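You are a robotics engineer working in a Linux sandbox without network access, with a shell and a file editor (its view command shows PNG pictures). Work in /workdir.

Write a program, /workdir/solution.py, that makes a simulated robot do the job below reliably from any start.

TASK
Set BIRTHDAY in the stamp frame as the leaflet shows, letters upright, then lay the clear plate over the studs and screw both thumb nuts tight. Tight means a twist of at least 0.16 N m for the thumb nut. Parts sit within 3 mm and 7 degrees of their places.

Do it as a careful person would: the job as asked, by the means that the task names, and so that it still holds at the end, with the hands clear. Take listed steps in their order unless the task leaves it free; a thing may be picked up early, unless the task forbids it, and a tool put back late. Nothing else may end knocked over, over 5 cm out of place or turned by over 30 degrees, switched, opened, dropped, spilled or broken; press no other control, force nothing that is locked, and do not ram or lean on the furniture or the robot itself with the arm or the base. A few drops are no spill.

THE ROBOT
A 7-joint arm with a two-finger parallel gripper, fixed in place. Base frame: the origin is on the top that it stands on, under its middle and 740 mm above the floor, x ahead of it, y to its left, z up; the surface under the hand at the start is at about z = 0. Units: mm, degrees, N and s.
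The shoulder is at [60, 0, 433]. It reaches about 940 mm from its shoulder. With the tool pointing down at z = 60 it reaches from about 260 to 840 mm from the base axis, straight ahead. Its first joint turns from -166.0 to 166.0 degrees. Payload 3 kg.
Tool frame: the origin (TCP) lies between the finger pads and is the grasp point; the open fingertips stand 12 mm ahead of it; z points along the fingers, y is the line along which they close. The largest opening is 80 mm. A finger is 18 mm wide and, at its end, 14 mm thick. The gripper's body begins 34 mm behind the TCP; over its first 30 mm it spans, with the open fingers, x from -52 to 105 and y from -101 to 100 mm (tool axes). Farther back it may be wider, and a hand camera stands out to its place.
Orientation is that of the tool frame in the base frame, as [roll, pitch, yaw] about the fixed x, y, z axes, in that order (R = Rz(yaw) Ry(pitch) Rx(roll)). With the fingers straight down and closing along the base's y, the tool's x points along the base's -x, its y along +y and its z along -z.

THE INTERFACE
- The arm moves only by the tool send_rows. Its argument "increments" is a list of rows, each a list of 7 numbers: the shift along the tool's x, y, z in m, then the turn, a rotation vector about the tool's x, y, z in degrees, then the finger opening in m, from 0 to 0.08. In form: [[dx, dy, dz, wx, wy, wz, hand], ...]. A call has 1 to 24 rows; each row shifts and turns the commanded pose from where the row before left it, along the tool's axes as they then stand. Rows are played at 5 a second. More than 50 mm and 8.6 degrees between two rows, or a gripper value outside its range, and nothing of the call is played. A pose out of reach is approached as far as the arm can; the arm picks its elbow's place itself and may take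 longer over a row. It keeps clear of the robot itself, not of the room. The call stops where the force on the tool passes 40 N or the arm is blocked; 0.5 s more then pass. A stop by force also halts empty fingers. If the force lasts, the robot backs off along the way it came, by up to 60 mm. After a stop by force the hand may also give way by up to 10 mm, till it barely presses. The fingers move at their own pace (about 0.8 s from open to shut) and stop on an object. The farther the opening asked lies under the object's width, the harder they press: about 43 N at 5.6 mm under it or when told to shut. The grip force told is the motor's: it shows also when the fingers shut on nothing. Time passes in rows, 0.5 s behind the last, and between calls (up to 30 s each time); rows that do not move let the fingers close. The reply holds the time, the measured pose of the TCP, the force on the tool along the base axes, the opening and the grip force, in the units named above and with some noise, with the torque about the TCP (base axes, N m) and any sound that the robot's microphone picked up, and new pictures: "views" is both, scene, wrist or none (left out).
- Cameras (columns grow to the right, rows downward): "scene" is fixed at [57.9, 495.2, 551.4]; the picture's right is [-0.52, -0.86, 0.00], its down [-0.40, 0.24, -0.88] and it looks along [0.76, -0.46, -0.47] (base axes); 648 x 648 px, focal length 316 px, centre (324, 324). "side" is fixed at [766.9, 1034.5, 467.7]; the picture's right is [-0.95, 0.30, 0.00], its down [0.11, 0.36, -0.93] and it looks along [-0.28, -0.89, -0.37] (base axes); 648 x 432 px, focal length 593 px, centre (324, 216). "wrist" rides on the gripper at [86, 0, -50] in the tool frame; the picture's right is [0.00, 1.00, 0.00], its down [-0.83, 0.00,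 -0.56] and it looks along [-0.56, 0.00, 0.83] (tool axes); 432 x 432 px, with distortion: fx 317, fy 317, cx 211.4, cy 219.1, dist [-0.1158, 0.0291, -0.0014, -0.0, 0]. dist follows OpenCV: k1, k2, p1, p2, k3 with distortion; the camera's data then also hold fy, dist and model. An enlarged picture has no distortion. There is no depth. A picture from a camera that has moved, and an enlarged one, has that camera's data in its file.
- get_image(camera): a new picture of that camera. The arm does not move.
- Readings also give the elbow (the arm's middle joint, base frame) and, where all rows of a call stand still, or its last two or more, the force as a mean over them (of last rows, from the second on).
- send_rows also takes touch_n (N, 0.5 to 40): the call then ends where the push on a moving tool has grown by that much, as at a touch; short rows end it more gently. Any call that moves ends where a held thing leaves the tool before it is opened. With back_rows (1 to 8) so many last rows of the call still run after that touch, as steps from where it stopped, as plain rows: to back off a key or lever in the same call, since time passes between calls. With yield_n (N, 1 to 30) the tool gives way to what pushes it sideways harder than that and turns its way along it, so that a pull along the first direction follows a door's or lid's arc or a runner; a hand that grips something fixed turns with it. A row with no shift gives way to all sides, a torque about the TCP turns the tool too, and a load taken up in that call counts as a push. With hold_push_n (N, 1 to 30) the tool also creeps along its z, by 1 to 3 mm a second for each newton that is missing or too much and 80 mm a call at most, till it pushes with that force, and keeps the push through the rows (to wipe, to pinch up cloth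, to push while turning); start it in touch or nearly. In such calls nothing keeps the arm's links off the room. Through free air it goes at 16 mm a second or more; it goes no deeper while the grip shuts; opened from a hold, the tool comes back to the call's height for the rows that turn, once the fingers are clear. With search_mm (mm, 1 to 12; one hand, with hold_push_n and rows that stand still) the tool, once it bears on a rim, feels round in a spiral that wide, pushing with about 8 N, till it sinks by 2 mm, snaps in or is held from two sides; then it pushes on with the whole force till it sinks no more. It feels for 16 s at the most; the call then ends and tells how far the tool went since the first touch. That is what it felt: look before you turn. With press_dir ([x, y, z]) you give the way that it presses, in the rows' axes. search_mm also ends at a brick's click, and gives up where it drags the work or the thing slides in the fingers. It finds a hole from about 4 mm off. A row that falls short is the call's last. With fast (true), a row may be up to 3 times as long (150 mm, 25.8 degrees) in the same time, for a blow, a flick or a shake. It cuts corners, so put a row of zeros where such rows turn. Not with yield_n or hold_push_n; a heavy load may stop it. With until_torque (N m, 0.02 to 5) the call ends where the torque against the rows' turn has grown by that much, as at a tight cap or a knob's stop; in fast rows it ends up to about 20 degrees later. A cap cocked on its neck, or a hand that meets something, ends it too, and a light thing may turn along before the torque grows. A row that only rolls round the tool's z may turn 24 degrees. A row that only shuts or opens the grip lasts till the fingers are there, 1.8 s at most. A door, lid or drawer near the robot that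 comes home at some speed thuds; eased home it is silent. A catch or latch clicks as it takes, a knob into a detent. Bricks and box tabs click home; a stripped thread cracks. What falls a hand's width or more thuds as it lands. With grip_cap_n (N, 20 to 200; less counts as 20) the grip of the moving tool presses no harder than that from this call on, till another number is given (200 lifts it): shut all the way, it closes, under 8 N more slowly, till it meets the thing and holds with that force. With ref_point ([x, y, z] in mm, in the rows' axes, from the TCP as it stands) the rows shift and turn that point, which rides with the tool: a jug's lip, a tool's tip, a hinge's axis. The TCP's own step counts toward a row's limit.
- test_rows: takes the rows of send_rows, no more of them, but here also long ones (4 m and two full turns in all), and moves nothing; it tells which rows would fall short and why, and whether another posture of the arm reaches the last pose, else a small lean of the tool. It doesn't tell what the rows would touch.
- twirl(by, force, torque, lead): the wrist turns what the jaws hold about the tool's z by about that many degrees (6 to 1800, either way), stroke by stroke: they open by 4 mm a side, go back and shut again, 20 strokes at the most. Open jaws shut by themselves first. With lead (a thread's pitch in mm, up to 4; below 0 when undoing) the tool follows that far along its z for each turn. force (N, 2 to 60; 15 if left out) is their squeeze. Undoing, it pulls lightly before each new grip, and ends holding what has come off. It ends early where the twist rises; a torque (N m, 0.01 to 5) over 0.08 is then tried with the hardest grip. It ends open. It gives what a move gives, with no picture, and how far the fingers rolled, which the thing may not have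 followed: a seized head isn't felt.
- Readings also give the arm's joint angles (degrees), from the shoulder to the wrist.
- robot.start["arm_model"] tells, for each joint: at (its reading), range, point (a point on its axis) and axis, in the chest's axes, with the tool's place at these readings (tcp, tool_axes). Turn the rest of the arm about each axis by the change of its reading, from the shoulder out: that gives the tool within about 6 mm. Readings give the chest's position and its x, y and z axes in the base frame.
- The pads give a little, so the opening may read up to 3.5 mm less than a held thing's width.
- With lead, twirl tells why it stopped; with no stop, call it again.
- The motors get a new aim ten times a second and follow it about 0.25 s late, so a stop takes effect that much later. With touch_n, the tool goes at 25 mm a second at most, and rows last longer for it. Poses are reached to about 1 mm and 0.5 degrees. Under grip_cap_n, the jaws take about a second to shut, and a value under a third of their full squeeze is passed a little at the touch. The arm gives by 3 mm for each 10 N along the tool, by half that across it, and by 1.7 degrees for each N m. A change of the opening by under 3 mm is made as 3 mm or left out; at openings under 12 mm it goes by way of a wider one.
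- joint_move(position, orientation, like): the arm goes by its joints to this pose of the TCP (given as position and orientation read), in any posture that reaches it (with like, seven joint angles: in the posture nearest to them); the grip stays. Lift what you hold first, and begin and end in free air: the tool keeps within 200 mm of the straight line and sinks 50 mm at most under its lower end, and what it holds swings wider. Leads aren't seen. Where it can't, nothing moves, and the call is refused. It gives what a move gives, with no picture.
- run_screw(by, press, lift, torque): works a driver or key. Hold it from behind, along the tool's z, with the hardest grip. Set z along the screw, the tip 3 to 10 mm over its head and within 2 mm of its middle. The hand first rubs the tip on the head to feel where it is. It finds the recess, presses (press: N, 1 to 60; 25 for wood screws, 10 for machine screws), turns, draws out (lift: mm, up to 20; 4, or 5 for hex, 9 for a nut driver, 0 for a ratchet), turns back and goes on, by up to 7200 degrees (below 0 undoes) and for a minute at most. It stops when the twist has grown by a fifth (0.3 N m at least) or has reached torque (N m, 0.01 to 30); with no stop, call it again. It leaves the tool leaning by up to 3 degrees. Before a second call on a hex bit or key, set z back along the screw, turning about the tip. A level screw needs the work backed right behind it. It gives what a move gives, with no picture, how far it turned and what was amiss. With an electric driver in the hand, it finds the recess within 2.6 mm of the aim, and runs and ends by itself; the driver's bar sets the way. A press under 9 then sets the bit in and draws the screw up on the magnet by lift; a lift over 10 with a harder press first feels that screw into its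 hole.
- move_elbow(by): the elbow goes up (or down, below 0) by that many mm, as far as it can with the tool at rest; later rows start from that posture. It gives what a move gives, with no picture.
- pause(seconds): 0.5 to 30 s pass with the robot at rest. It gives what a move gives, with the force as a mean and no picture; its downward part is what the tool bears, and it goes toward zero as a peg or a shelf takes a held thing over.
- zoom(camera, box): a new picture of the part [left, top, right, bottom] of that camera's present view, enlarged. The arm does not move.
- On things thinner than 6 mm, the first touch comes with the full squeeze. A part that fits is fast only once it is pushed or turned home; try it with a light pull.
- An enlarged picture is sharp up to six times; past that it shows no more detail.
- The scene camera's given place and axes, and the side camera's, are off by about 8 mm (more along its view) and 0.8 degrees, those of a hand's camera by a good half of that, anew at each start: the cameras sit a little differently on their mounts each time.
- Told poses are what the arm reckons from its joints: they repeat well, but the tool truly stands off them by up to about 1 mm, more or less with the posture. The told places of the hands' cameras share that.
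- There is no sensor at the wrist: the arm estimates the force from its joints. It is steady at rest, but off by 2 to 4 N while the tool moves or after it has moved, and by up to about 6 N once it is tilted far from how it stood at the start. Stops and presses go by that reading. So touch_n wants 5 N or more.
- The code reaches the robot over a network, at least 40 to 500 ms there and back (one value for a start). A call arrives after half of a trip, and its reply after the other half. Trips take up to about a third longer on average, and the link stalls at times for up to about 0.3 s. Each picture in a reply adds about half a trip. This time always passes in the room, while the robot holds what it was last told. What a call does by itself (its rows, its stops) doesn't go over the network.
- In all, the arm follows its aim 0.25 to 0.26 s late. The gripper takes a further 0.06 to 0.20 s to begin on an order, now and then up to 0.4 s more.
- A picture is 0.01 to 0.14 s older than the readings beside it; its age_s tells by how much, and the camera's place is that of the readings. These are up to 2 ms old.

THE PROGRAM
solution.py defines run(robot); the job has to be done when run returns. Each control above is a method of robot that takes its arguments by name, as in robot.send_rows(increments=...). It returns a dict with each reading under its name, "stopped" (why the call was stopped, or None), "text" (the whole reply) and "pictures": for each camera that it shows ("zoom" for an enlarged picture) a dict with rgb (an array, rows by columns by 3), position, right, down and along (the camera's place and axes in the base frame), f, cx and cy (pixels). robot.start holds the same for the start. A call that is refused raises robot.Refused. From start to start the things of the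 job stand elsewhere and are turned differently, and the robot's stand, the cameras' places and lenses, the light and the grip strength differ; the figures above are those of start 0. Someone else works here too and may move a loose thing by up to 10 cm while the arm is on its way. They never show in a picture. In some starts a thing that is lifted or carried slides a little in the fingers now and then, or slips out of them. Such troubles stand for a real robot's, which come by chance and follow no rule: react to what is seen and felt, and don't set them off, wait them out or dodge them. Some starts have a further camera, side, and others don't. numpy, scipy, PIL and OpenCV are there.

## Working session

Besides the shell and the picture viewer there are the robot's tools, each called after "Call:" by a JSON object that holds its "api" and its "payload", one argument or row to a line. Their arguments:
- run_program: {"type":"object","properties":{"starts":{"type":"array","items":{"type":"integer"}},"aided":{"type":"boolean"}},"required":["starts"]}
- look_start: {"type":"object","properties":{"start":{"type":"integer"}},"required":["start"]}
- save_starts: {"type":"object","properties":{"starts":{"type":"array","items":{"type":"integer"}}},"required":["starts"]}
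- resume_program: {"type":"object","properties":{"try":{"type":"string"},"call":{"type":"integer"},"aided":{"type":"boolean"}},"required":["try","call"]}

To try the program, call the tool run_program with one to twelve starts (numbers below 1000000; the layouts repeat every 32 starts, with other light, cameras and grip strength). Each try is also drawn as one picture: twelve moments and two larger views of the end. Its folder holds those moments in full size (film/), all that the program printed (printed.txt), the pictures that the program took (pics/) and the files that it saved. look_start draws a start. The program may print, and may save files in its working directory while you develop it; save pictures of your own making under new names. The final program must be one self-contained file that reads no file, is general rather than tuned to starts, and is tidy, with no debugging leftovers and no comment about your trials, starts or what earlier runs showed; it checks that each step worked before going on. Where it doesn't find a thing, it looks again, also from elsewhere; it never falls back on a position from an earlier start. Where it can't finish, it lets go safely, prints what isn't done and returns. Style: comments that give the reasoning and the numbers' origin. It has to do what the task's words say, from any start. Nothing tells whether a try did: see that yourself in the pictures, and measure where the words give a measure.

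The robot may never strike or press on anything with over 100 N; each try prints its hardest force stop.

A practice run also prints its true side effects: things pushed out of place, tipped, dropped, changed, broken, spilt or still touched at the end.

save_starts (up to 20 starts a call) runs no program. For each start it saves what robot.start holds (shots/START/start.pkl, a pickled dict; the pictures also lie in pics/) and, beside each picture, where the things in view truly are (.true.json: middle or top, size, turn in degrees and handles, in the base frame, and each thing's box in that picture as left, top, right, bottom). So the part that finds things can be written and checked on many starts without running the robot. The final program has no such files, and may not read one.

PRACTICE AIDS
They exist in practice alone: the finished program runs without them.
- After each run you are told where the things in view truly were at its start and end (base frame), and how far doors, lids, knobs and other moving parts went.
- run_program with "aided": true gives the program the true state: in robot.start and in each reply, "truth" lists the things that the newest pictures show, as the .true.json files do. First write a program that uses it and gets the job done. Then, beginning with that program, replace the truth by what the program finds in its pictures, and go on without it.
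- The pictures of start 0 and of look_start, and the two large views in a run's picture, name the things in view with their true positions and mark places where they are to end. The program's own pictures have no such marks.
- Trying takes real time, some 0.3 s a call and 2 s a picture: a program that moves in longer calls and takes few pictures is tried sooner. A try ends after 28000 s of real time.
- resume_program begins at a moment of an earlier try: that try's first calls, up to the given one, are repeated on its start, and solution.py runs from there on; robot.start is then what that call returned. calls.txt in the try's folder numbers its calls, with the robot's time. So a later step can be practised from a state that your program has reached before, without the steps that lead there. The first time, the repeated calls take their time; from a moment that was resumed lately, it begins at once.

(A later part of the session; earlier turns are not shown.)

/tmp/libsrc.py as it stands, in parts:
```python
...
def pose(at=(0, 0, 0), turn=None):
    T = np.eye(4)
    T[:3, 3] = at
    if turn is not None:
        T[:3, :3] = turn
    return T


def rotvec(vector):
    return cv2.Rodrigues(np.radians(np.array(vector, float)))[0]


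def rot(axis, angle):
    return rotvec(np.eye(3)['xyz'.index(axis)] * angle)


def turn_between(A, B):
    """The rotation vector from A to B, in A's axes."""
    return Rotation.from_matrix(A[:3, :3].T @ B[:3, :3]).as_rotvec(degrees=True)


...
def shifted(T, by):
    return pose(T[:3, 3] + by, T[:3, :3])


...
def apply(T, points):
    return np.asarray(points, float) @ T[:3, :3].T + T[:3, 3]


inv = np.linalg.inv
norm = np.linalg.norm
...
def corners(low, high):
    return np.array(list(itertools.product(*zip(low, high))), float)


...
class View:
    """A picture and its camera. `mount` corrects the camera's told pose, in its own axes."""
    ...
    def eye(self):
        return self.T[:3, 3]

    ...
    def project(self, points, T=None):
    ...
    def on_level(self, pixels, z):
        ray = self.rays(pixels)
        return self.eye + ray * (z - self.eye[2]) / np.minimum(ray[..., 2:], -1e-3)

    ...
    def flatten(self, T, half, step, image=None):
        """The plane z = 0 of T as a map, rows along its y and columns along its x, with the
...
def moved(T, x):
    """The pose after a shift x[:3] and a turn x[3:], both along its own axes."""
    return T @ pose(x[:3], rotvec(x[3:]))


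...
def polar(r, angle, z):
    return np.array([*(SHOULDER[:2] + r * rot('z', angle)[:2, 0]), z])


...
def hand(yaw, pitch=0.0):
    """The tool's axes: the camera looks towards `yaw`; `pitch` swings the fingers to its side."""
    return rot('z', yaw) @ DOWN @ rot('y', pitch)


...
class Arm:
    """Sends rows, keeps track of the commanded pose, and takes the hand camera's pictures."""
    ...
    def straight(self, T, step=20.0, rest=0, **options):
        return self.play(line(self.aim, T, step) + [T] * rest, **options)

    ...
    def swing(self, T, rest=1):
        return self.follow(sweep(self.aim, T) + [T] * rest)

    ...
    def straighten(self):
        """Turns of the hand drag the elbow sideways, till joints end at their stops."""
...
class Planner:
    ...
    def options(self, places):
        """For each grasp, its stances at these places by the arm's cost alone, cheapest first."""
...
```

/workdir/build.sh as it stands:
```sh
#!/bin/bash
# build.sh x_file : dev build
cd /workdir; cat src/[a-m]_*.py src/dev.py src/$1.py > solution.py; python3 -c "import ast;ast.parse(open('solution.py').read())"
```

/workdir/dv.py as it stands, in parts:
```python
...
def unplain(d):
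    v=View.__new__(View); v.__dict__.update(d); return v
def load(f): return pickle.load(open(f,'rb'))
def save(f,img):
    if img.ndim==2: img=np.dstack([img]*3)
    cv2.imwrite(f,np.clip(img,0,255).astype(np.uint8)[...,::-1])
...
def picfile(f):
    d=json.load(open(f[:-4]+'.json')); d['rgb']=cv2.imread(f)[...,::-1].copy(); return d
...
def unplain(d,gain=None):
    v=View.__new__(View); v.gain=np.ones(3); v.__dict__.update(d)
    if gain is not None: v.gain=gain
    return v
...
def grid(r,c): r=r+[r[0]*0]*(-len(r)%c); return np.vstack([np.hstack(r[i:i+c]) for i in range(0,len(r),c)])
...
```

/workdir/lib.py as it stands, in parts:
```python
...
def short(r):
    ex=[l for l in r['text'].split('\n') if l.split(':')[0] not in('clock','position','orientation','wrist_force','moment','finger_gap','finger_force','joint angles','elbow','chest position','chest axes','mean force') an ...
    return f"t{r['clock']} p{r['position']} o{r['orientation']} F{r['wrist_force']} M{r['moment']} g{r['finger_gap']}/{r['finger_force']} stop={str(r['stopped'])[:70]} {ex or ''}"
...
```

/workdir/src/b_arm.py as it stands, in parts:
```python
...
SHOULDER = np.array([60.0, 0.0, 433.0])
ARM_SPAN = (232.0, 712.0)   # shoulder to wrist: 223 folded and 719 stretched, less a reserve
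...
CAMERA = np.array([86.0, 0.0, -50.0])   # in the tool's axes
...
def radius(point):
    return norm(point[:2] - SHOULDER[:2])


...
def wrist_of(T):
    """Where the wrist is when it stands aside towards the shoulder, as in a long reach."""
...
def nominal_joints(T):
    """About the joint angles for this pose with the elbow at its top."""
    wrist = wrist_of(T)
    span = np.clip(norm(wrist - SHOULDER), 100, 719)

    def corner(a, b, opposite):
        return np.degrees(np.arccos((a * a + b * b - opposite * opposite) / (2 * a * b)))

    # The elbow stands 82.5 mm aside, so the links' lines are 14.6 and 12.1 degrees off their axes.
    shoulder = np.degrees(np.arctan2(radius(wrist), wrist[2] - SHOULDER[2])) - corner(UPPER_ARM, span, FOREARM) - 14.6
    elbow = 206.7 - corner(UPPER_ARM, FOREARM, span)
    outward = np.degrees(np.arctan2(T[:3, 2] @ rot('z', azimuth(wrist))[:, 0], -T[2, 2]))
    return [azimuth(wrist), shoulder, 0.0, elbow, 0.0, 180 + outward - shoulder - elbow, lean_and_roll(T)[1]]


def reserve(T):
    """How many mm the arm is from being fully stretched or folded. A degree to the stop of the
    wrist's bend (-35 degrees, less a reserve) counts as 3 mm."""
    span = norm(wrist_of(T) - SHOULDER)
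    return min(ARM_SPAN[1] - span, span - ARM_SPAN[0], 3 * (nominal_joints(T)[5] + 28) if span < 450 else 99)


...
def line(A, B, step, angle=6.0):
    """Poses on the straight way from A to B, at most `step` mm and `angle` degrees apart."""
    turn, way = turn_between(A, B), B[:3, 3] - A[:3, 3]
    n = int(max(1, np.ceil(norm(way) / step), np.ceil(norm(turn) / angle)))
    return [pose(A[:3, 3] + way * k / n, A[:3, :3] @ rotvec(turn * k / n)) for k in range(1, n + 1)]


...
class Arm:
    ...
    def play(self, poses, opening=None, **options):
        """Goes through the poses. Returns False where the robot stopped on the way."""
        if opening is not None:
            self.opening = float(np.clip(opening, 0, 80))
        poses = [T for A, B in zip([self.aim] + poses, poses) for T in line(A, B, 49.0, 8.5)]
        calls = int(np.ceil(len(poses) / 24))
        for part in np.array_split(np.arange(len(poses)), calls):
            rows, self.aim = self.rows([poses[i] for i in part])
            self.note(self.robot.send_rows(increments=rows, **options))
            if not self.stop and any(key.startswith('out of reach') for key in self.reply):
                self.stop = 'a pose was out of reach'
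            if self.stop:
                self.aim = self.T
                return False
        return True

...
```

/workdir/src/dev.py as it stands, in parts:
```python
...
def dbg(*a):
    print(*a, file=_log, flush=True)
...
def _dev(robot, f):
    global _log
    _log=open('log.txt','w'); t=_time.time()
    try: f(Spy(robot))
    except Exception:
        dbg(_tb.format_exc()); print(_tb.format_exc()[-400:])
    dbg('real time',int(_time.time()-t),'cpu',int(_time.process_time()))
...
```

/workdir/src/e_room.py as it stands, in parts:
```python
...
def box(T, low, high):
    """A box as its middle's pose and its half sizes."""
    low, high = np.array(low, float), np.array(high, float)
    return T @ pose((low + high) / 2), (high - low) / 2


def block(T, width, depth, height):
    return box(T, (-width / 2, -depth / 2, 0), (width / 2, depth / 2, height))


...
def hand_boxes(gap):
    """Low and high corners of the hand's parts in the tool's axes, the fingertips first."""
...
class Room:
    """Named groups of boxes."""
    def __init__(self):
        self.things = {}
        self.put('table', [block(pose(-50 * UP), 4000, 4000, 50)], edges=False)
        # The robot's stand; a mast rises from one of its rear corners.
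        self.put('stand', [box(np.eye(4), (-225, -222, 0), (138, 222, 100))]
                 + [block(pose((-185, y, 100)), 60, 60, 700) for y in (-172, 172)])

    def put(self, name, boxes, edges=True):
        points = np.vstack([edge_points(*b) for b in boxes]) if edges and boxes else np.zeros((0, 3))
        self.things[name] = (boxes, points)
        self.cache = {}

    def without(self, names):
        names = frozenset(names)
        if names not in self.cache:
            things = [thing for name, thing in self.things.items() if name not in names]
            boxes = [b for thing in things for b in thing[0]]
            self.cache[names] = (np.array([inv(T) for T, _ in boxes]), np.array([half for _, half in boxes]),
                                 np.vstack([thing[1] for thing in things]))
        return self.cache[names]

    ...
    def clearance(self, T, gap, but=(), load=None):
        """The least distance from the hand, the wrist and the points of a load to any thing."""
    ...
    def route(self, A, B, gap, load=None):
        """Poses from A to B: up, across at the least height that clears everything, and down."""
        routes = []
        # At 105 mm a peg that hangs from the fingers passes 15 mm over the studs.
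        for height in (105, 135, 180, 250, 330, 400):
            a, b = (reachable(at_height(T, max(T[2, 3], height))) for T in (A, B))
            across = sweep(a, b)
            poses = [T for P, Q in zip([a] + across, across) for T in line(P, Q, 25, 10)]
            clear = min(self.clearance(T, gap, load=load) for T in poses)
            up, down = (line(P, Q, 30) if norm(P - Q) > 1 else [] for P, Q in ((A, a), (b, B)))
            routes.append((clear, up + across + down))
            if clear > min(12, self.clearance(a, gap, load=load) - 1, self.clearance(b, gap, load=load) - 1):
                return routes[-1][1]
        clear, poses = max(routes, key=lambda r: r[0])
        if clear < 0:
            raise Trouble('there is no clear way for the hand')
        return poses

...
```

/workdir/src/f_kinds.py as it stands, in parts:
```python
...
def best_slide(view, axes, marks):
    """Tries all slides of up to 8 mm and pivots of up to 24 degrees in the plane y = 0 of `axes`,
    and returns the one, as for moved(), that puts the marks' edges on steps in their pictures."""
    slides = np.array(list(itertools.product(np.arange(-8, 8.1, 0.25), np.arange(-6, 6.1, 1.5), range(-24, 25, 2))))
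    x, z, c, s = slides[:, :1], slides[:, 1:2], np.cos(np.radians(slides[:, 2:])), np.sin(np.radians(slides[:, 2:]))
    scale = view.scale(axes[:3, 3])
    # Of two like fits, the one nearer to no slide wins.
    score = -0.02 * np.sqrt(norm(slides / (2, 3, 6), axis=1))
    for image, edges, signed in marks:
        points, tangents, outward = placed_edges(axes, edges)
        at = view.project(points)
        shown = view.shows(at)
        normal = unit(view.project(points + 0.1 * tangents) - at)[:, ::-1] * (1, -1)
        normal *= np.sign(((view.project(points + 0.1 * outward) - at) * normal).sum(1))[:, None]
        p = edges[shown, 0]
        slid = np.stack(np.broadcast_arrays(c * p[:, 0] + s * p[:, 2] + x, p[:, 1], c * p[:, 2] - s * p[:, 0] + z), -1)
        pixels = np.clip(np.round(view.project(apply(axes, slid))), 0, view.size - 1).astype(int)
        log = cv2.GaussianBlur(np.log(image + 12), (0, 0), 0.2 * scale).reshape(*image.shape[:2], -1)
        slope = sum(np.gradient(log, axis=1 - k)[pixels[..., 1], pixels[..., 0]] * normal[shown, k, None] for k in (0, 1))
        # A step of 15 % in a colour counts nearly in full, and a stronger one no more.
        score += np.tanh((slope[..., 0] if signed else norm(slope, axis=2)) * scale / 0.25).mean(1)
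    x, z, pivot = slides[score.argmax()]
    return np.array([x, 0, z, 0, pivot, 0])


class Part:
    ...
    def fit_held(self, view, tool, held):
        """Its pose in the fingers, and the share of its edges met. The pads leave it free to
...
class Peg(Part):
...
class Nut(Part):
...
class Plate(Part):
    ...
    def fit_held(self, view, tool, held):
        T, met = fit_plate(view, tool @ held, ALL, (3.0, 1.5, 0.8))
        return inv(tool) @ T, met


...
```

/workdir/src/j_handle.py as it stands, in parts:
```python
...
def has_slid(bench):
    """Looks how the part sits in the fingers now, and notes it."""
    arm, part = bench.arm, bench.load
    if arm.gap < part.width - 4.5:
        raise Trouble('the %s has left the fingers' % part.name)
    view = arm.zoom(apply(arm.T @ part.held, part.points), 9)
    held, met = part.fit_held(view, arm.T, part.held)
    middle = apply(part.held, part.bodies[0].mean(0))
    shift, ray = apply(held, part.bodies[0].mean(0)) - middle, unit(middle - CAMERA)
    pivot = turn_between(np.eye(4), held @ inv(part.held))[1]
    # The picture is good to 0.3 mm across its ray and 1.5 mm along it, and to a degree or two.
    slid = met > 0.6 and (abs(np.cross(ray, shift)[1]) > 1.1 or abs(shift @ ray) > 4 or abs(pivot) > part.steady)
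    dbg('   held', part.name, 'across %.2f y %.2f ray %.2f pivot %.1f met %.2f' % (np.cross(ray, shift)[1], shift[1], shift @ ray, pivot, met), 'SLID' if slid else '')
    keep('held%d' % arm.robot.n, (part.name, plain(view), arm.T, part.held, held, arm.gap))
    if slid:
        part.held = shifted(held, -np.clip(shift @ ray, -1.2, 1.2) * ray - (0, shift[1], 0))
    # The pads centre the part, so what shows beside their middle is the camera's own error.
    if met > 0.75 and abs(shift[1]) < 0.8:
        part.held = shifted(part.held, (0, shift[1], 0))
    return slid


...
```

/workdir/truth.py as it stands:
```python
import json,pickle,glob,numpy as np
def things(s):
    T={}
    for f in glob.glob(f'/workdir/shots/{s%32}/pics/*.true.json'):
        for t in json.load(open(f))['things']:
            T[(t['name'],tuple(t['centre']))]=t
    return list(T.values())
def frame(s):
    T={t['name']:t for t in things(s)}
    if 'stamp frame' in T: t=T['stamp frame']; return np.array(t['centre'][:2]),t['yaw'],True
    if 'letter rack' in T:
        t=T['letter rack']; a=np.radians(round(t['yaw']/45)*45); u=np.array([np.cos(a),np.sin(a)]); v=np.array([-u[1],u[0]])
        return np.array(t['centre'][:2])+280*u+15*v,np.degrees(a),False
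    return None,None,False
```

```bash
cd /workdir && grep -E '^X|Error' runs/028_start13/log.txt | cut -c1-380
```

```text
X 180 9 250 0 every row is in reach
X 180 9 220 0 every row is in reach
X 180 9 190 0 every row is in reach
X 180 9 160 0 every row is in reach
X 180 35 250 0 every row is in reach
X 180 35 220 0 every row is in reach
X 180 35 190 0 every row is in reach
X 180 35 160 0 every row is in reach
X 180 90 250 0 every row is in reach
X 180 90 220 0 every row is in reach
X 180 90 190 0 every row is in reach
X 180 90 160 0 every row is in reach
X 90 9 250 0 every row is in reach
X 90 9 220 0 every row is in reach
X 90 9 190 0 would fall short: row 2 (row 2: the arm would meet the robot's body; short by 9.0 mm and 0.0 degrees; no clear posture reaches the last pose from here; it does with the tool turned by [-5.0, 14.0, 0.0] degrees about the base axes)
X 90 9 160 0 would fall short: row 2 (row 2: the arm would meet the robot's body; short by 39.0 mm and 0.0 degrees; no clear posture reaches the last pose from here)
X 90 35 250 0 every row is in reach
X 90 35 220 0 every row is in reach
X 90 35 190 0 would fall short: row 2 (row 2: joint 6 at its end (1 is at the shoulder); short by 33.0 mm and 0.0 degrees; no clear posture reaches the last pose from here; it does with the tool turned by [-5.0, 14.0, 0.0] degrees about the base axes)
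X 90 35 160 0 would fall short: row 2 (row 2: joint 6 at its end (1 is at the shoulder); short by 63.0 mm and 0.0 degrees; no clear posture reaches the last pose from here; it does with the tool turned by [-10.0, 28.0, 0.0] degrees about the base axes)
X 90 90 250 0 every row is in reach
X 90 90 220 0 every row is in reach
X 90 90 190 0 would fall short: row 2 (row 2: the arm would meet the robot's body; short by 18.0 mm and 0.0 degrees; no clear posture reaches the last pose from here; it does with the tool turned by [-5.0, 14.0, 0.0] degrees about the base axes)
X 90 90 160 0 would fall short: row 2 (row 2: the arm would meet the robot's body; short by 48.0 mm and 0.0 degrees; no clear posture reaches the last pose from here)
```

```bash
cd /workdir && cat > src/x_t.py <<'E'

def job(robot):
    arm=Arm(robot)
    for yaw,lean in ((180,0),(0,0),(90,0),(0,20),(90,20),(180,40)):
      R=rotvec(rot('z',10)@(0,lean,0))@hand(10+yaw)
      arm.swing(pose(polar(400,10,200),R))
      arm.swing(pose(polar(330,10,105),R))
      for r in (280,250,220,190,165):
        s=''
        for z in (105,45,105):
            T=pose(polar(r,10,z),R)
            rows,_=arm.rows([T]); t=robot.test_rows(increments=rows)['text']
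            if 'every' not in t: s+=' SHORT '+t[30:90]; break
            ok=arm.straight(T,15,2)
            s+=' | %s q%s e%s miss %.1f F%.0f'%('' if ok else arm.stop[:30],[int(q) for q in arm.reply['joint angles']],[int(q) for q in arm.reply['elbow']],norm(arm.T[:3,3]-T[:3,3]),norm(arm.reply['wrist_force'])) if z==45 or not ok else ''
        dbg('X',yaw,lean,r,s)
      arm.straight(pose(polar(330,10,105),R),25); dbg('X back',[int(q) for q in arm.reply['joint angles']]); arm.straighten()
def run(robot): _dev(robot,job)
E
./build.sh x_t
```

```text
(no output)
```

Call:
{"api": "run_program", "payload": {
  "starts": [13]
}}

```text
start 13: the program ran to its end; ended at 197 s after 156 calls; force stops 0; side effects: none; picture: runs/029_start13/film.png
truly, at the start (base frame, mm): teal letter peg middle [221.0, 411.0, 17.0], turned -124.0 degrees; red letter peg middle [487.0, 214.0, 17.0], turned -23.0 degrees; pink letter peg middle [542.0, 570.0, 17.0], turned -75.0 degrees; green letter peg middle [251.0, 326.0, 17.0], turned 1.0 degrees; purple letter peg middle [520.0, 95.0, 17.0], turned -151.0 degrees; yellow letter peg middle [607.0, 278.0, 17.0], turned 154.0 degrees; orange letter peg middle [478.0, 494.0, 17.0], turned -55.0 degrees; blue letter peg middle [661.0, 295.0, 17.0], turned 7.0 degrees; clear clamp plate middle [413.0, 546.0, 21.0], turned 44.0 degrees; thumb nut middle [516.0, 533.0, 7.0], turned 111.0 degrees; thumb nut middle [642.0, 397.0, 7.0], turned 68.0 degrees; brown letter peg middle [425.0, 293.0, 23.0], turned 45.0 degrees; letter rack middle [430.0, 345.0, 9.0], turned 45.0 degrees; grey letter peg middle [406.0, 368.0, 23.0], turned 45.0 degrees
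truly, at the end (base frame, mm): teal letter peg middle [221.0, 411.0, 17.0], turned -124.0 degrees; red letter peg middle [487.0, 214.0, 17.0], turned -23.0 degrees; pink letter peg middle [542.0, 570.0, 17.0], turned -75.0 degrees; green letter peg middle [251.0, 326.0, 17.0], turned 1.0 degrees; purple letter peg middle [520.0, 95.0, 17.0], turned -151.0 degrees; yellow letter peg middle [607.0, 278.0, 17.0], turned 154.0 degrees; orange letter peg middle [478.0, 494.0, 17.0], turned -55.0 degrees; blue letter peg middle [661.0, 295.0, 17.0], turned 7.0 degrees; clear clamp plate middle [413.0, 546.0, 21.0], turned 44.0 degrees; thumb nut middle [516.0, 533.0, 7.0], turned 111.0 degrees; thumb nut middle [642.0, 397.0, 7.0], turned 68.0 degrees; brown letter peg middle [425.0, 293.0, 23.0], turned 45.0 degrees; letter rack middle [430.0, 345.0, 9.0], turned 45.0 degrees; grey letter peg middle [406.0, 368.0, 23.0], turned 45.0 degrees
```

```bash
cd /workdir && grep -E '^X|Error' runs/029_start13/log.txt | cut -c1-200
```

```text
X 180 0 280  |  q[9, 36, 1, 164, 2, -21, -181] e[308, 43, 640] miss 0.5 F1
X 180 0 250  |  q[29, 41, -23, 166, -31, -29, -150] e[306, 102, 621] miss 0.6 F1
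X 180 0 220  SHORT : the arm would meet the robot's body; short by 21.0 mm and 
X 180 0 190  SHORT : the arm would meet the robot's body; short by 51.0 mm and 
X 180 0 165  SHORT : the arm would meet the robot's body; short by 77.0 mm and 
X back [4, 21, -4, 160, -43, -2, -146]
X 0 0 280  |  q[3, 36, 8, 164, 14, -21, -12] e[313, 27, 638] miss 0.6 F2
X 0 0 250  |  q[-10, 41, 24, 166, 32, -29, -31] e[328, -14, 618] miss 0.7 F2
X 0 0 220  |  q[0, 41, 10, 171, 12, -32, -12] e[328, 18, 618] miss 0.6 F2
X 0 0 190  SHORT : joint 4, 6 at its end (1 is at the shoulder); short by 22.
X 0 0 165  SHORT : joint 4, 6 at its end (1 is at the shoulder); short by 48.
X back [25, 21, -1, 158, 60, 0, -47]
X 90 0 280  |  q[-2, 37, 17, 163, 29, -22, -116] e[317, 13, 634] miss 0.2 F2
X 90 0 250  |  q[-7, 40, 21, 166, 30, -28, -118] e[324, -4, 623] miss 0.5 F2
X 90 0 220  |  q[1, 40, 10, 171, 12, -32, -102] e[327, 18, 619] miss 0.3 F3
X 90 0 190  SHORT : joint 4, 6 at its end (1 is at the shoulder); short by 22.
X 90 0 165  SHORT : joint 4, 6 at its end (1 is at the shoulder); short by 48.
X back [26, 21, -2, 157, 61, 1, -137]
X 0 20 280  |  q[36, 33, -14, 153, 42, 18, -30] e[266, 126, 652] miss 0.3 F2
X 0 20 250  |  q[35, 32, -11, 157, 47, 14, -34] e[266, 124, 654] miss 0.2 F1
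X 0 20 220  |  q[31, 32, -6, 160, 54, 10, -39] e[268, 118, 654] miss 0.6 F2
X 0 20 190  |  q[27, 33, 0, 162, 63, 6, -46] e[275, 112, 651] miss 0.4 F2
X 0 20 165  SHORT : the arm would meet the robot's body; short by 11.0 mm and 
X back [47, 25, -30, 150, 29, 31, -20]
X 90 20 280  |  q[25, 32, -8, 154, 27, 15, -109] e[278, 93, 656] miss 0.6 F2
X 90 20 250  |  q[24, 31, -5, 158, 31, 11, -112] e[278, 90, 659] miss 0.3 F2
X 90 20 220  |  q[21, 31, 0, 162, 35, 6, -115] e[281, 84, 658] miss 0.4 F1
X 90 20 190  |  q[16, 32, 5, 166, 41, 1, -120] e[287, 76, 655] miss 0.5 F1
X 90 20 165  SHORT : the arm would meet the robot's body; short by 19.0 mm and 
X back [38, 23, -23, 151, 21, 29, -105]
X 180 40 280  |  q[22, 36, -9, 142, 10, 42, -187] e[298, 83, 639] miss 0.2 F3
X 180 40 250  |  q[22, 35, -9, 147, 11, 38, -188] e[294, 83, 644] miss 0.5 F2
X 180 40 220  |  q[22, 34, -8, 152, 13, 35, -189] e[291, 84, 648] miss 0.6 F1
X 180 40 190  |  q[21, 33, -7, 156, 13, 30, -189] e[289, 80, 650] miss 0.6 F2
X 180 40 165  |  q[22, 33, -6, 160, 15, 27, -190] e[288, 83, 651] miss 0.3 F3
X back [24, 29, -13, 137, 8, 54, -186]
```

```bash
cd /workdir && ls shots/12/pics runs | head -80 | tr '\n' ' '; ls runs/*_start12/film | head -3; grep -l . /dev/null; python3 - <<'E'
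import json,glob
for f in glob.glob('/workdir/shots/12/pics/*.true.json'):
    print(f,[(t['name'],t['centre'],t.get('box')) for t in json.load(open(f))['things'] if 'orange' in t['name']])
E
```

```text
runs: 002_start1 004_start0 005_start0 006_start0 007_start0 008_start0 009_start0 010_start12 010_start18 011_start0 011_start12 011_start18 012_start0 013_start11 013_start13 013_start19 013_start2 013_start21 013_start23 013_start25 013_start26 013_start28 013_start6 013_start7 013_start9 014_start11 014_start19 014_start20 014_start21 014_start5 015_start0 015_start19 015_start20 015_start22 015_start3 015_start5 016_start0 016_start10 016_start13 017_start0 018_start0 019_start0 020_start0 021_start10 022_start10 023_start12 024_start10 025_start0 025_start1 025_start10 025_start14 025_start15 025_start16 025_start4 025_start8 026_start16 027_start16 028_start13 029_start13  shots/12/pics: 000_scene.json 000_scene.png 000_scene.true.json 000_side.json 000_side.png 000_side.true.json 000_wrist.json 000_wrist.png 000_wrist.true.json runs/010_start12/film:
00_0s.png
01_12s.png
/workdir/shots/12/pics/000_wrist.true.json [('orange letter peg', [107.0, -190.0, 17.0], [334, 272, 358, 300])]
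/workdir/shots/12/pics/000_side.true.json [('orange letter peg', [107.0, -190.0, 17.0], [352, 256, 366, 277])]
/workdir/shots/12/pics/000_scene.true.json [('orange letter peg', [107.0, -190.0, 17.0], [319, 314, 325, 324])]
```

Call:
{"api": "look_start", "payload": {
  "start": 12
}}

```text
clock: 0.0
position: [-107.4, -364.0, 262.1]
orientation: [179.9, 0.1, -180.0]
wrist_force: [0.0, 0.0, 0.0]
moment: [0.0, 0.0, 0.0]
finger_gap: 79.9
finger_force: 0.1
joint angles: [-113.7, -6.7, -1.1, 155.8, -0.1, 31.0, -114.6]
elbow: [39.8, -41.0, 756.0]
chest position: [-0.1, -0.1, 432.8]
chest axes: [[1.0, 0.0004, 0.0], [-0.0004, 1.0, 0.0], [0.0, 0.0, 1.0]]
pictures: runs/030_start12/pics/000_scene.png, runs/030_start12/pics/000_wrist.png, runs/030_start12/pics/000_side.png
```

```bash
cd /workdir && python3 - <<'E'
import cv2,numpy as np
w=cv2.imread('shots/12/pics/000_wrist.png'); s=cv2.imread('shots/12/pics/000_side.png'); c=cv2.imread('shots/12/pics/000_scene.png')
r=[cv2.resize(w,(600,600)),cv2.resize(s[150:350,280:480],(600,600),interpolation=cv2.INTER_CUBIC),cv2.resize(c[220:420,220:420],(600,600),interpolation=cv2.INTER_CUBIC)]
cv2.imwrite('pics/a.jpg',np.hstack(r))
E
```

```text
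(no output)
```

View /workdir/pics/a.jpg

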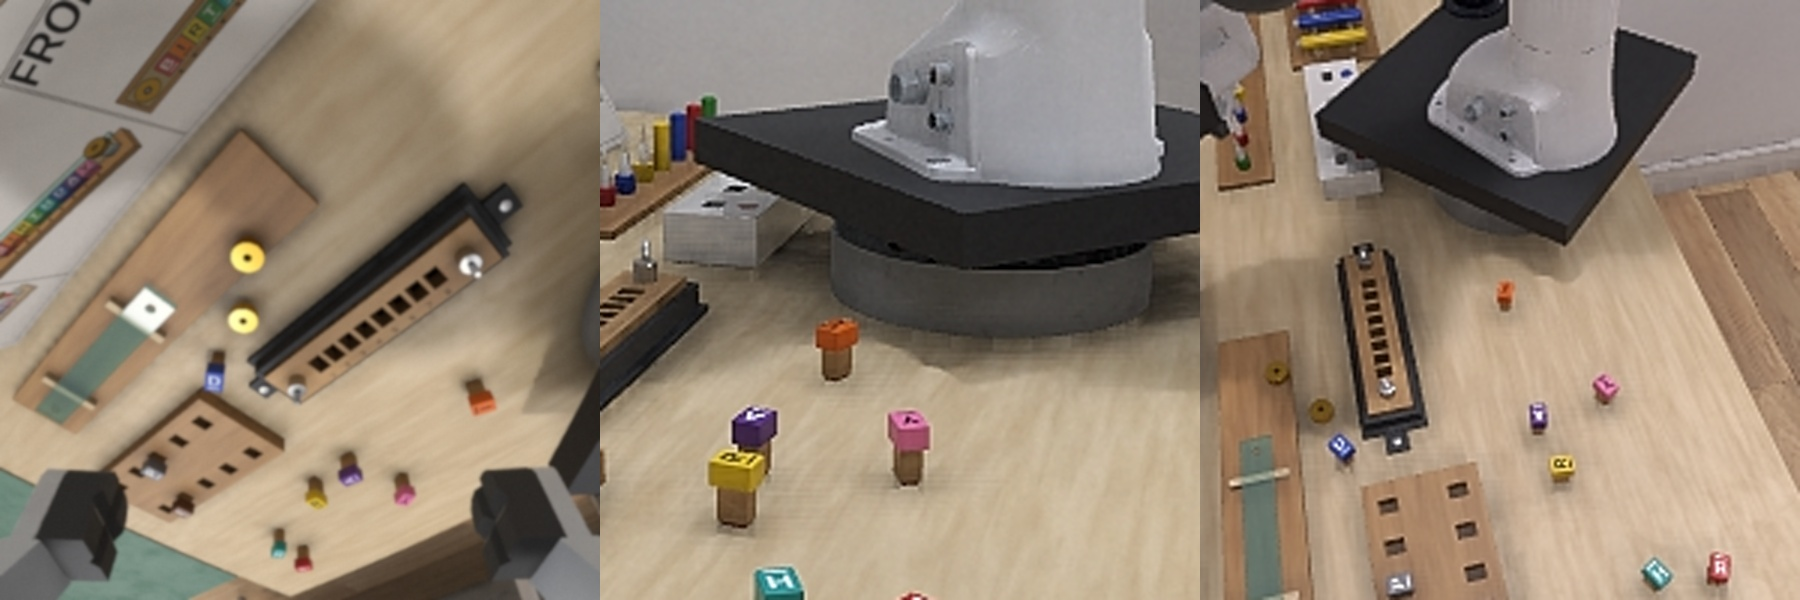

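```bash
cd /workdir && cat > /tmp/t7.py <<'E'
from dv import *
v=View(picfile('shots/12/pics/000_scene.png'))
print(v.eye)
for p in ((385,239),(342.7,294),(260,259.3),(342,301.5)):
    print(p,[v.on_level(np.array(p,float),z)[:2] for z in (100,70)])
v=View(picfile('shots/12/pics/000_side.png')); print(v.eye)
for p in ((280+(970-600)/3,150+212/3),(280+(697-600)/3,150+118/3),(280+(965-600)/3,150+266/3)):
    print(p,[v.on_level(np.array(p,float),z)[:2] for z in (100,70)])
ims=[]
for s in (12,0,1,2,9,22,24,27):
  for cam in ('scene',):
    v=View(picfile(f'shots/{s}/pics/000_{cam}.png'))
    im,sh=v.flatten(pose((0,0,100)),(300,300),1.5); im=np.ascontiguousarray(im*sh[...,None])
    for g in range(-300,301,100):
        k=int((g+300)/1.5); im[k:k+1,::4]=(0,255,0); im[::4,k:k+1]=(0,255,0)
    ims.append(im[::-1])
save('pics/a.jpg',grid(ims,4))
E
python3 /tmp/t7.py
```

```text
[ 396.7 -644.6  707.9]
(385, 239) [array([139.86, 226.66]), array([127.19, 269.65])]
(342.7, 294) [array([ 143.11, -116.  ]), array([130.6 , -89.91])]
(260, 259.3) [array([-193.36, -121.69]), array([-222.48,  -95.88])]
(342, 301.5) [array([ 156.93, -145.33]), array([ 145.1 , -120.69])]
[ 920.8 -704.7  333.8]
(403.3333333333333, 220.66666666666669) [array([ 130.68, -109.62]), array([ 29.29, -33.26])]
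(312.3333333333333, 189.33333333333334) [array([-224.14, -106.6 ]), array([-371.06,  -29.85])]
(401.6666666666667, 238.66666666666669) [array([ 228.01, -185.04]), array([ 139.12, -118.36])]
```

View /workdir/pics/a.jpg

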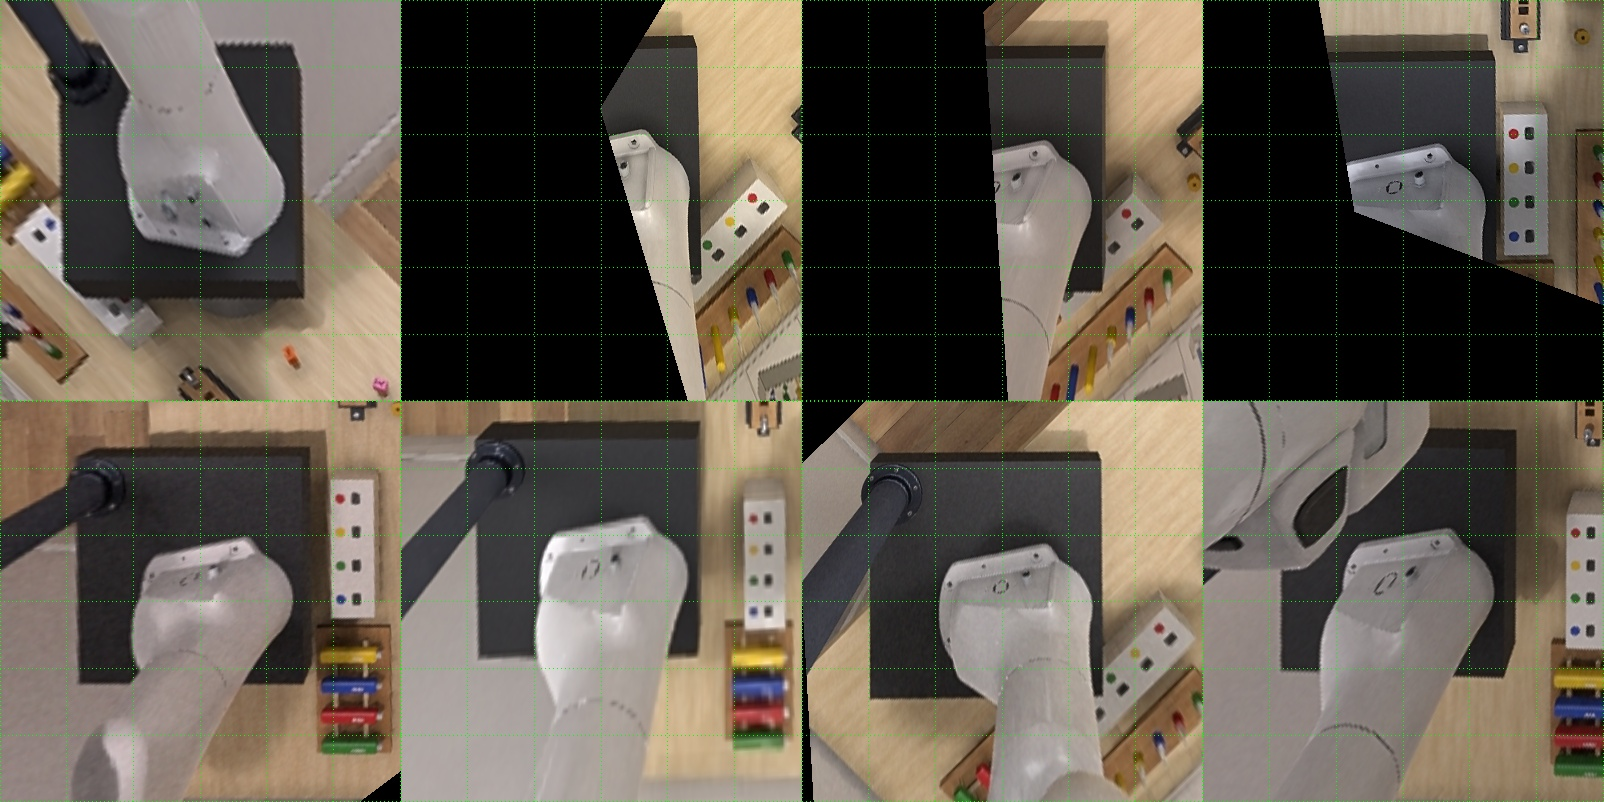

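```bash
cd /workdir
python3 - <<'E'
def sub(p,a,b,n=1):
    s=open(p).read(); assert s.count(a)>=1,(p,a); open(p,'w').write(s.replace(a,b) if n==0 else s.replace(a,b,n))
p='src/b_arm.py'
sub(p,"180 + outward - shoulder - elbow","180 - outward - shoulder - elbow")
sub(p,'''    """How many mm the arm is from being fully stretched or folded. A degree to the stop of the
    wrist's bend (-35 degrees, less a reserve) counts as 3 mm."""
    span = norm(wrist_of(T) - SHOULDER)
    return min(ARM_SPAN[1] - span, span - ARM_SPAN[0], 3 * (nominal_joints(T)[5] + 28) if span < 450 else 99)
''','''    """How many mm the arm is from being fully stretched or folded, or from its own column. A degree
    to the stop of the wrist's bend (-33 degrees, less a reserve) counts as 3 mm."""
    span = norm(wrist_of(T) - SHOULDER)
    if span > 450:
        return ARM_SPAN[1] - span
    # The robot keeps the fingers 180 mm, the camera 160 and the hand's ends 105 from the column's axis.
    near = [radius(p) for p in apply(T, [(0, 0, 0), CAMERA, (0, -101, -35), (0, 101, -35)])] - np.array([180, 165, 110, 110])
    return min(span - ARM_SPAN[0], 3 * (nominal_joints(T)[5] + 28), *near)
''')
sub(p,'''        poses = [T for A, B in zip([self.aim] + poses, poses) for T in line(A, B, 49.0, 8.5)]
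''','''        limits = np.array([49.0, 8.5]) * (3 if options.get('fast') else 1)
        poses = [T for A, B in zip([self.aim] + poses, poses) for T in line(A, B, *limits)]
''')
p='src/e_room.py'
sub(p,'''        self.put('stand', [box(np.eye(4), (-225, -222, 0), (138, 222, 100))]
                 + [block(pose((-185, y, 100)), 60, 60, 700) for y in (-172, 172)])
''','''        self.put('stand', [box(np.eye(4), (-200, -122, 0), (145, 225, 100)), block(pose((-155, 180, 100)), 70, 70, 700)])
''')
sub(p,'''    def without(self, names):''','''    def shrunk(self, by):
        """The room with the sides of all things drawn in by that many mm."""
        room = Room()
        for name, (boxes, points) in self.things.items():
            room.put(name, [(T, np.maximum(half - (by, by, 0), 1)) for T, half in boxes], len(points) > 0)
        return room

    def without(self, names):''')
sub(p,'''        # At 105 mm a peg that hangs from the fingers passes 15 mm over the studs.
        for height in (105, 135, 180, 250, 330, 400):
''','''        # A low way keeps a fall short. Loose parts may be where they weren't seen, but stand no
        # more than 40 mm high.
        own = np.vstack([corners(*b) for b in hand_boxes(round(gap))] + ([] if load is None else [load]))
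        lowest = 48 - min((own @ T[2, :3]).min() for T in (A, B))
        for height in (lowest, lowest + 25, lowest + 55, 180, 250, 330, 400):
''')
sub(p,'''            clear = min(self.clearance(T, gap, load=load) for T in poses)
''','''            clear = min(self.clearance(T, gap, load=load) for T in poses)
''')
p='src/f_kinds.py'
sub(p,'''    """Tries all slides of up to 8 mm and pivots of up to 24 degrees in the plane y = 0 of `axes`,
    and returns the one, as for moved(), that puts the marks' edges on steps in their pictures."""
''','''    """Tries all slides of up to 8 mm and pivots of up to 24 degrees in the plane y = 0 of `axes`,
    and returns the one, as for moved(), that puts the marks' edges on steps in their pictures.
    The camera itself may be up to 1.5 mm off sideways."""
    asides = np.arange(-1.5, 1.6, 0.5)
''')
sub(p,'''    score = -0.02 * np.sqrt(norm(slides / (2, 3, 6), axis=1))
''','''    score = -0.02 * np.sqrt(norm(slides / (2, 3, 6), axis=1)) - 0.02 * abs(asides[:, None])
    sideways = view.project(apply(axes, (0, 1, 0))) - view.project(axes[:3, 3])
''')
sub(p,'''        pixels = np.clip(np.round(view.project(apply(axes, slid))), 0, view.size - 1).astype(int)
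        log = cv2.GaussianBlur(np.log(image + 12), (0, 0), 0.2 * scale).reshape(*image.shape[:2], -1)
        slope = sum(np.gradient(log, axis=1 - k)[pixels[..., 1], pixels[..., 0]] * normal[shown, k, None] for k in (0, 1))
        # A step of 15 % in a colour counts nearly in full, and a stronger one no more.
        score += np.tanh((slope[..., 0] if signed else norm(slope, axis=2)) * scale / 0.25).mean(1)
    x, z, pivot = slides[score.argmax()]
    return np.array([x, 0, z, 0, pivot, 0])
''','''        projected = view.project(apply(axes, slid))
        log = cv2.GaussianBlur(np.log(image + 12), (0, 0), 0.2 * scale).reshape(*image.shape[:2], -1)
        gradients = np.gradient(log, axis=(1, 0))
        for row, y in zip(score, asides):
            pixels = np.clip(np.round(projected + y * sideways), 0, view.size - 1).astype(int)
            slope = sum(gradients[k][pixels[..., 1], pixels[..., 0]] * normal[shown, k, None] for k in (0, 1))
            # A step of 15 % in a colour counts nearly in full, and a stronger one no more.
            row += np.tanh((slope[..., 0] if signed else norm(slope, axis=2)) * scale / 0.25).mean(1)
    y, best = np.unravel_index(score.argmax(), score.shape)
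    x, z, pivot = slides[best]
    return np.array([x, asides[y], z, 0, pivot, 0])
''')
p='src/j_handle.py'
sub(p,'''    if met > 0.75 and abs(shift[1]) < 0.8:
        part.held = shifted(part.held, (0, shift[1], 0))
''','''    if met > 0.75 and abs(shift[1]) < 1.8:
        arm.mount = shifted(arm.mount, -shift[1] * arm.camera[1, :3])
''')
E
cat > /tmp/t8.py <<'E'
from dv import *
import time,glob,sys
fs=sorted(glob.glob('runs/025_start4/held*.pkl'),key=lambda f:int(f.split('held')[1][:-4]))[:14]+sorted(glob.glob('runs/025_start0/held*.pkl'))+glob.glob('runs/025_start8/held*.pkl')[:6]
for f in fs:
    name,v,T,held,new,gap=load(f); v=unplain(v)
    if name=='plate': continue
    part=Nut(name,'nut') if 'nut' in name else Peg(name[-1]); t=time.time()
    h,met=part.fit_held(v,T,held); m=part.bodies[0].mean(0)
    print(f[9:],name,'new',apply(h,m)-apply(held,m),'%.1f'%turn_between(np.eye(4),h@inv(held))[1],'met %.2f'%met,'| old',apply(new,m)-apply(held,m),'%.1fs'%(time.time()-t))
E
python3 /tmp/t8.py
```

```text
start4/held82.pkl peg B new [ 1.42 -1.18 -1.05] 0.3 met 0.87 | old [ 2.28  0.49 -1.38] 0.8s
start4/held102.pkl peg I new [ 0.78 -1.22 -0.78] 1.4 met 0.84 | old [ 2.43 -1.1  -1.67] 0.5s
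start4/held127.pkl peg R new [ 1.09 -1.18 -0.93] 0.4 met 0.88 | old [ 2.   -1.13 -1.3 ] 0.7s
start4/held150.pkl peg T new [ 0.87 -1.14 -0.77] 1.0 met 0.90 | old [ 0.06 -1.02 -0.24] 0.6s
start4/held172.pkl peg H new [ 1.22 -1.14 -1.22] 0.6 met 0.90 | old [ 2.57 -1.1  -1.94] 0.6s
start4/held195.pkl peg D new [ 1.88 -1.22 -0.92] -0.1 met 0.83 | old [ 1.85 -1.22 -0.9 ] 0.7s
start4/held212.pkl peg D new [ 1.36 -1.12 -1.08] 0.3 met 0.87 | old [ 2.54 -1.05 -1.64] 0.5s
start4/held233.pkl peg A new [ 2.49 -1.02 -1.86] 1.7 met 0.96 | old [ 2.49 -1.03 -1.86] 0.5s
start4/held257.pkl peg Y new [ 2.11 -1.08 -1.33] 1.7 met 0.85 | old [ 3.   -0.94 -2.14] 0.5s
start4/held301.pkl first nut new [ 0.65 -1.2  -0.64] 0.1 met 0.99 | old [-2.79 -0.11 -3.87] 0.5s
start4/held304.pkl first nut new [ 3.21 -1.11  3.39] -24.7 met 0.97 | old [ 3.18 -1.11  3.41] 0.4s
start4/held307.pkl first nut new [ 0.86 -1.11 -0.47] 0.0 met 0.99 | old [-2.69 -0.01 -3.72] 0.5s
start4/held310.pkl first nut new [ 3.39 -1.09  3.39] -24.8 met 0.99 | old [ 3.36 -1.09  3.4 ] 0.4s
start0/held113.pkl peg I new [ 0.33  0.26 -0.33] 1.3 met 0.90 | old [ 0.33  0.26 -0.33] 0.5s
start0/held134.pkl peg R new [ 0.9   0.23 -0.65] 0.5 met 0.95 | old [ 0.9   0.23 -0.65] 0.6s
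start0/held153.pkl peg T new [-0.16  0.21  1.8 ] 1.3 met 1.00 | old [-0.16  0.21  1.8 ] 0.5s
start0/held156.pkl peg T new [-0.94  0.02  0.6 ] -0.1 met 0.96 | old [-0.94  0.02  0.6 ] 0.5s
start0/held183.pkl peg H new [3.23 0.12 1.39] -0.2 met 1.00 | old [3.23 0.12 1.39] 0.4s
start0/held200.pkl peg H new [ 0.56  0.24 -0.88] 0.8 met 0.96 | old [ 0.56  0.24 -0.88] 0.6s
start0/held240.pkl peg D new [ 0.3   0.23 -1.04] 0.7 met 0.98 | old [ 0.3   0.23 -1.04] 0.6s
start0/held262.pkl peg A new [1.29 0.19 1.18] 2.3 met 0.93 | old [1.29 0.19 1.18] 0.5s
start0/held265.pkl peg A new [-0.63  0.03  0.26] -1.2 met 0.93 | old [-0.63  0.03  0.26] 0.5s
start0/held288.pkl peg Y new [1.12 0.2  0.55] 0.3 met 0.91 | old [1.12 0.2  0.55] 0.6s
start0/held342.pkl first nut new [ 0.64  0.23 -0.78] 0.2 met 1.00 | old [ 0.64  0.23 -0.78] 0.6s
start0/held90.pkl peg B new [2.26 0.2  1.25] 2.9 met 0.96 | old [2.26 0.2  1.25] 0.7s
start0/held93.pkl peg B new [ 1.05  0.05 -0.26] -2.0 met 0.85 | old [ 1.05  0.05 -0.26] 0.4s
start8/held198.pkl peg D new [ 0.99  0.13 -1.  ] 0.3 met 0.88 | old [ 0.99  0.13 -1.  ] 0.7s
start8/held559.pkl second nut new [0.49 0.19 1.92] -0.2 met 1.00 | old [0.49 0.19 1.92] 0.6s
start8/held562.pkl second nut new [-0.53 -0.01  0.33] -0.1 met 1.00 | old [-0.53 -0.01  0.33] 0.5s
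start8/held178.pkl peg H new [ 0.93  0.14 -0.98] 0.5 met 0.96 | old [ 0.93  0.14 -0.98] 0.7s
start8/held244.pkl peg Y new [ 1.39  0.14 -0.77] 2.0 met 0.97 | old [ 1.39  0.14 -0.77] 0.6s
```

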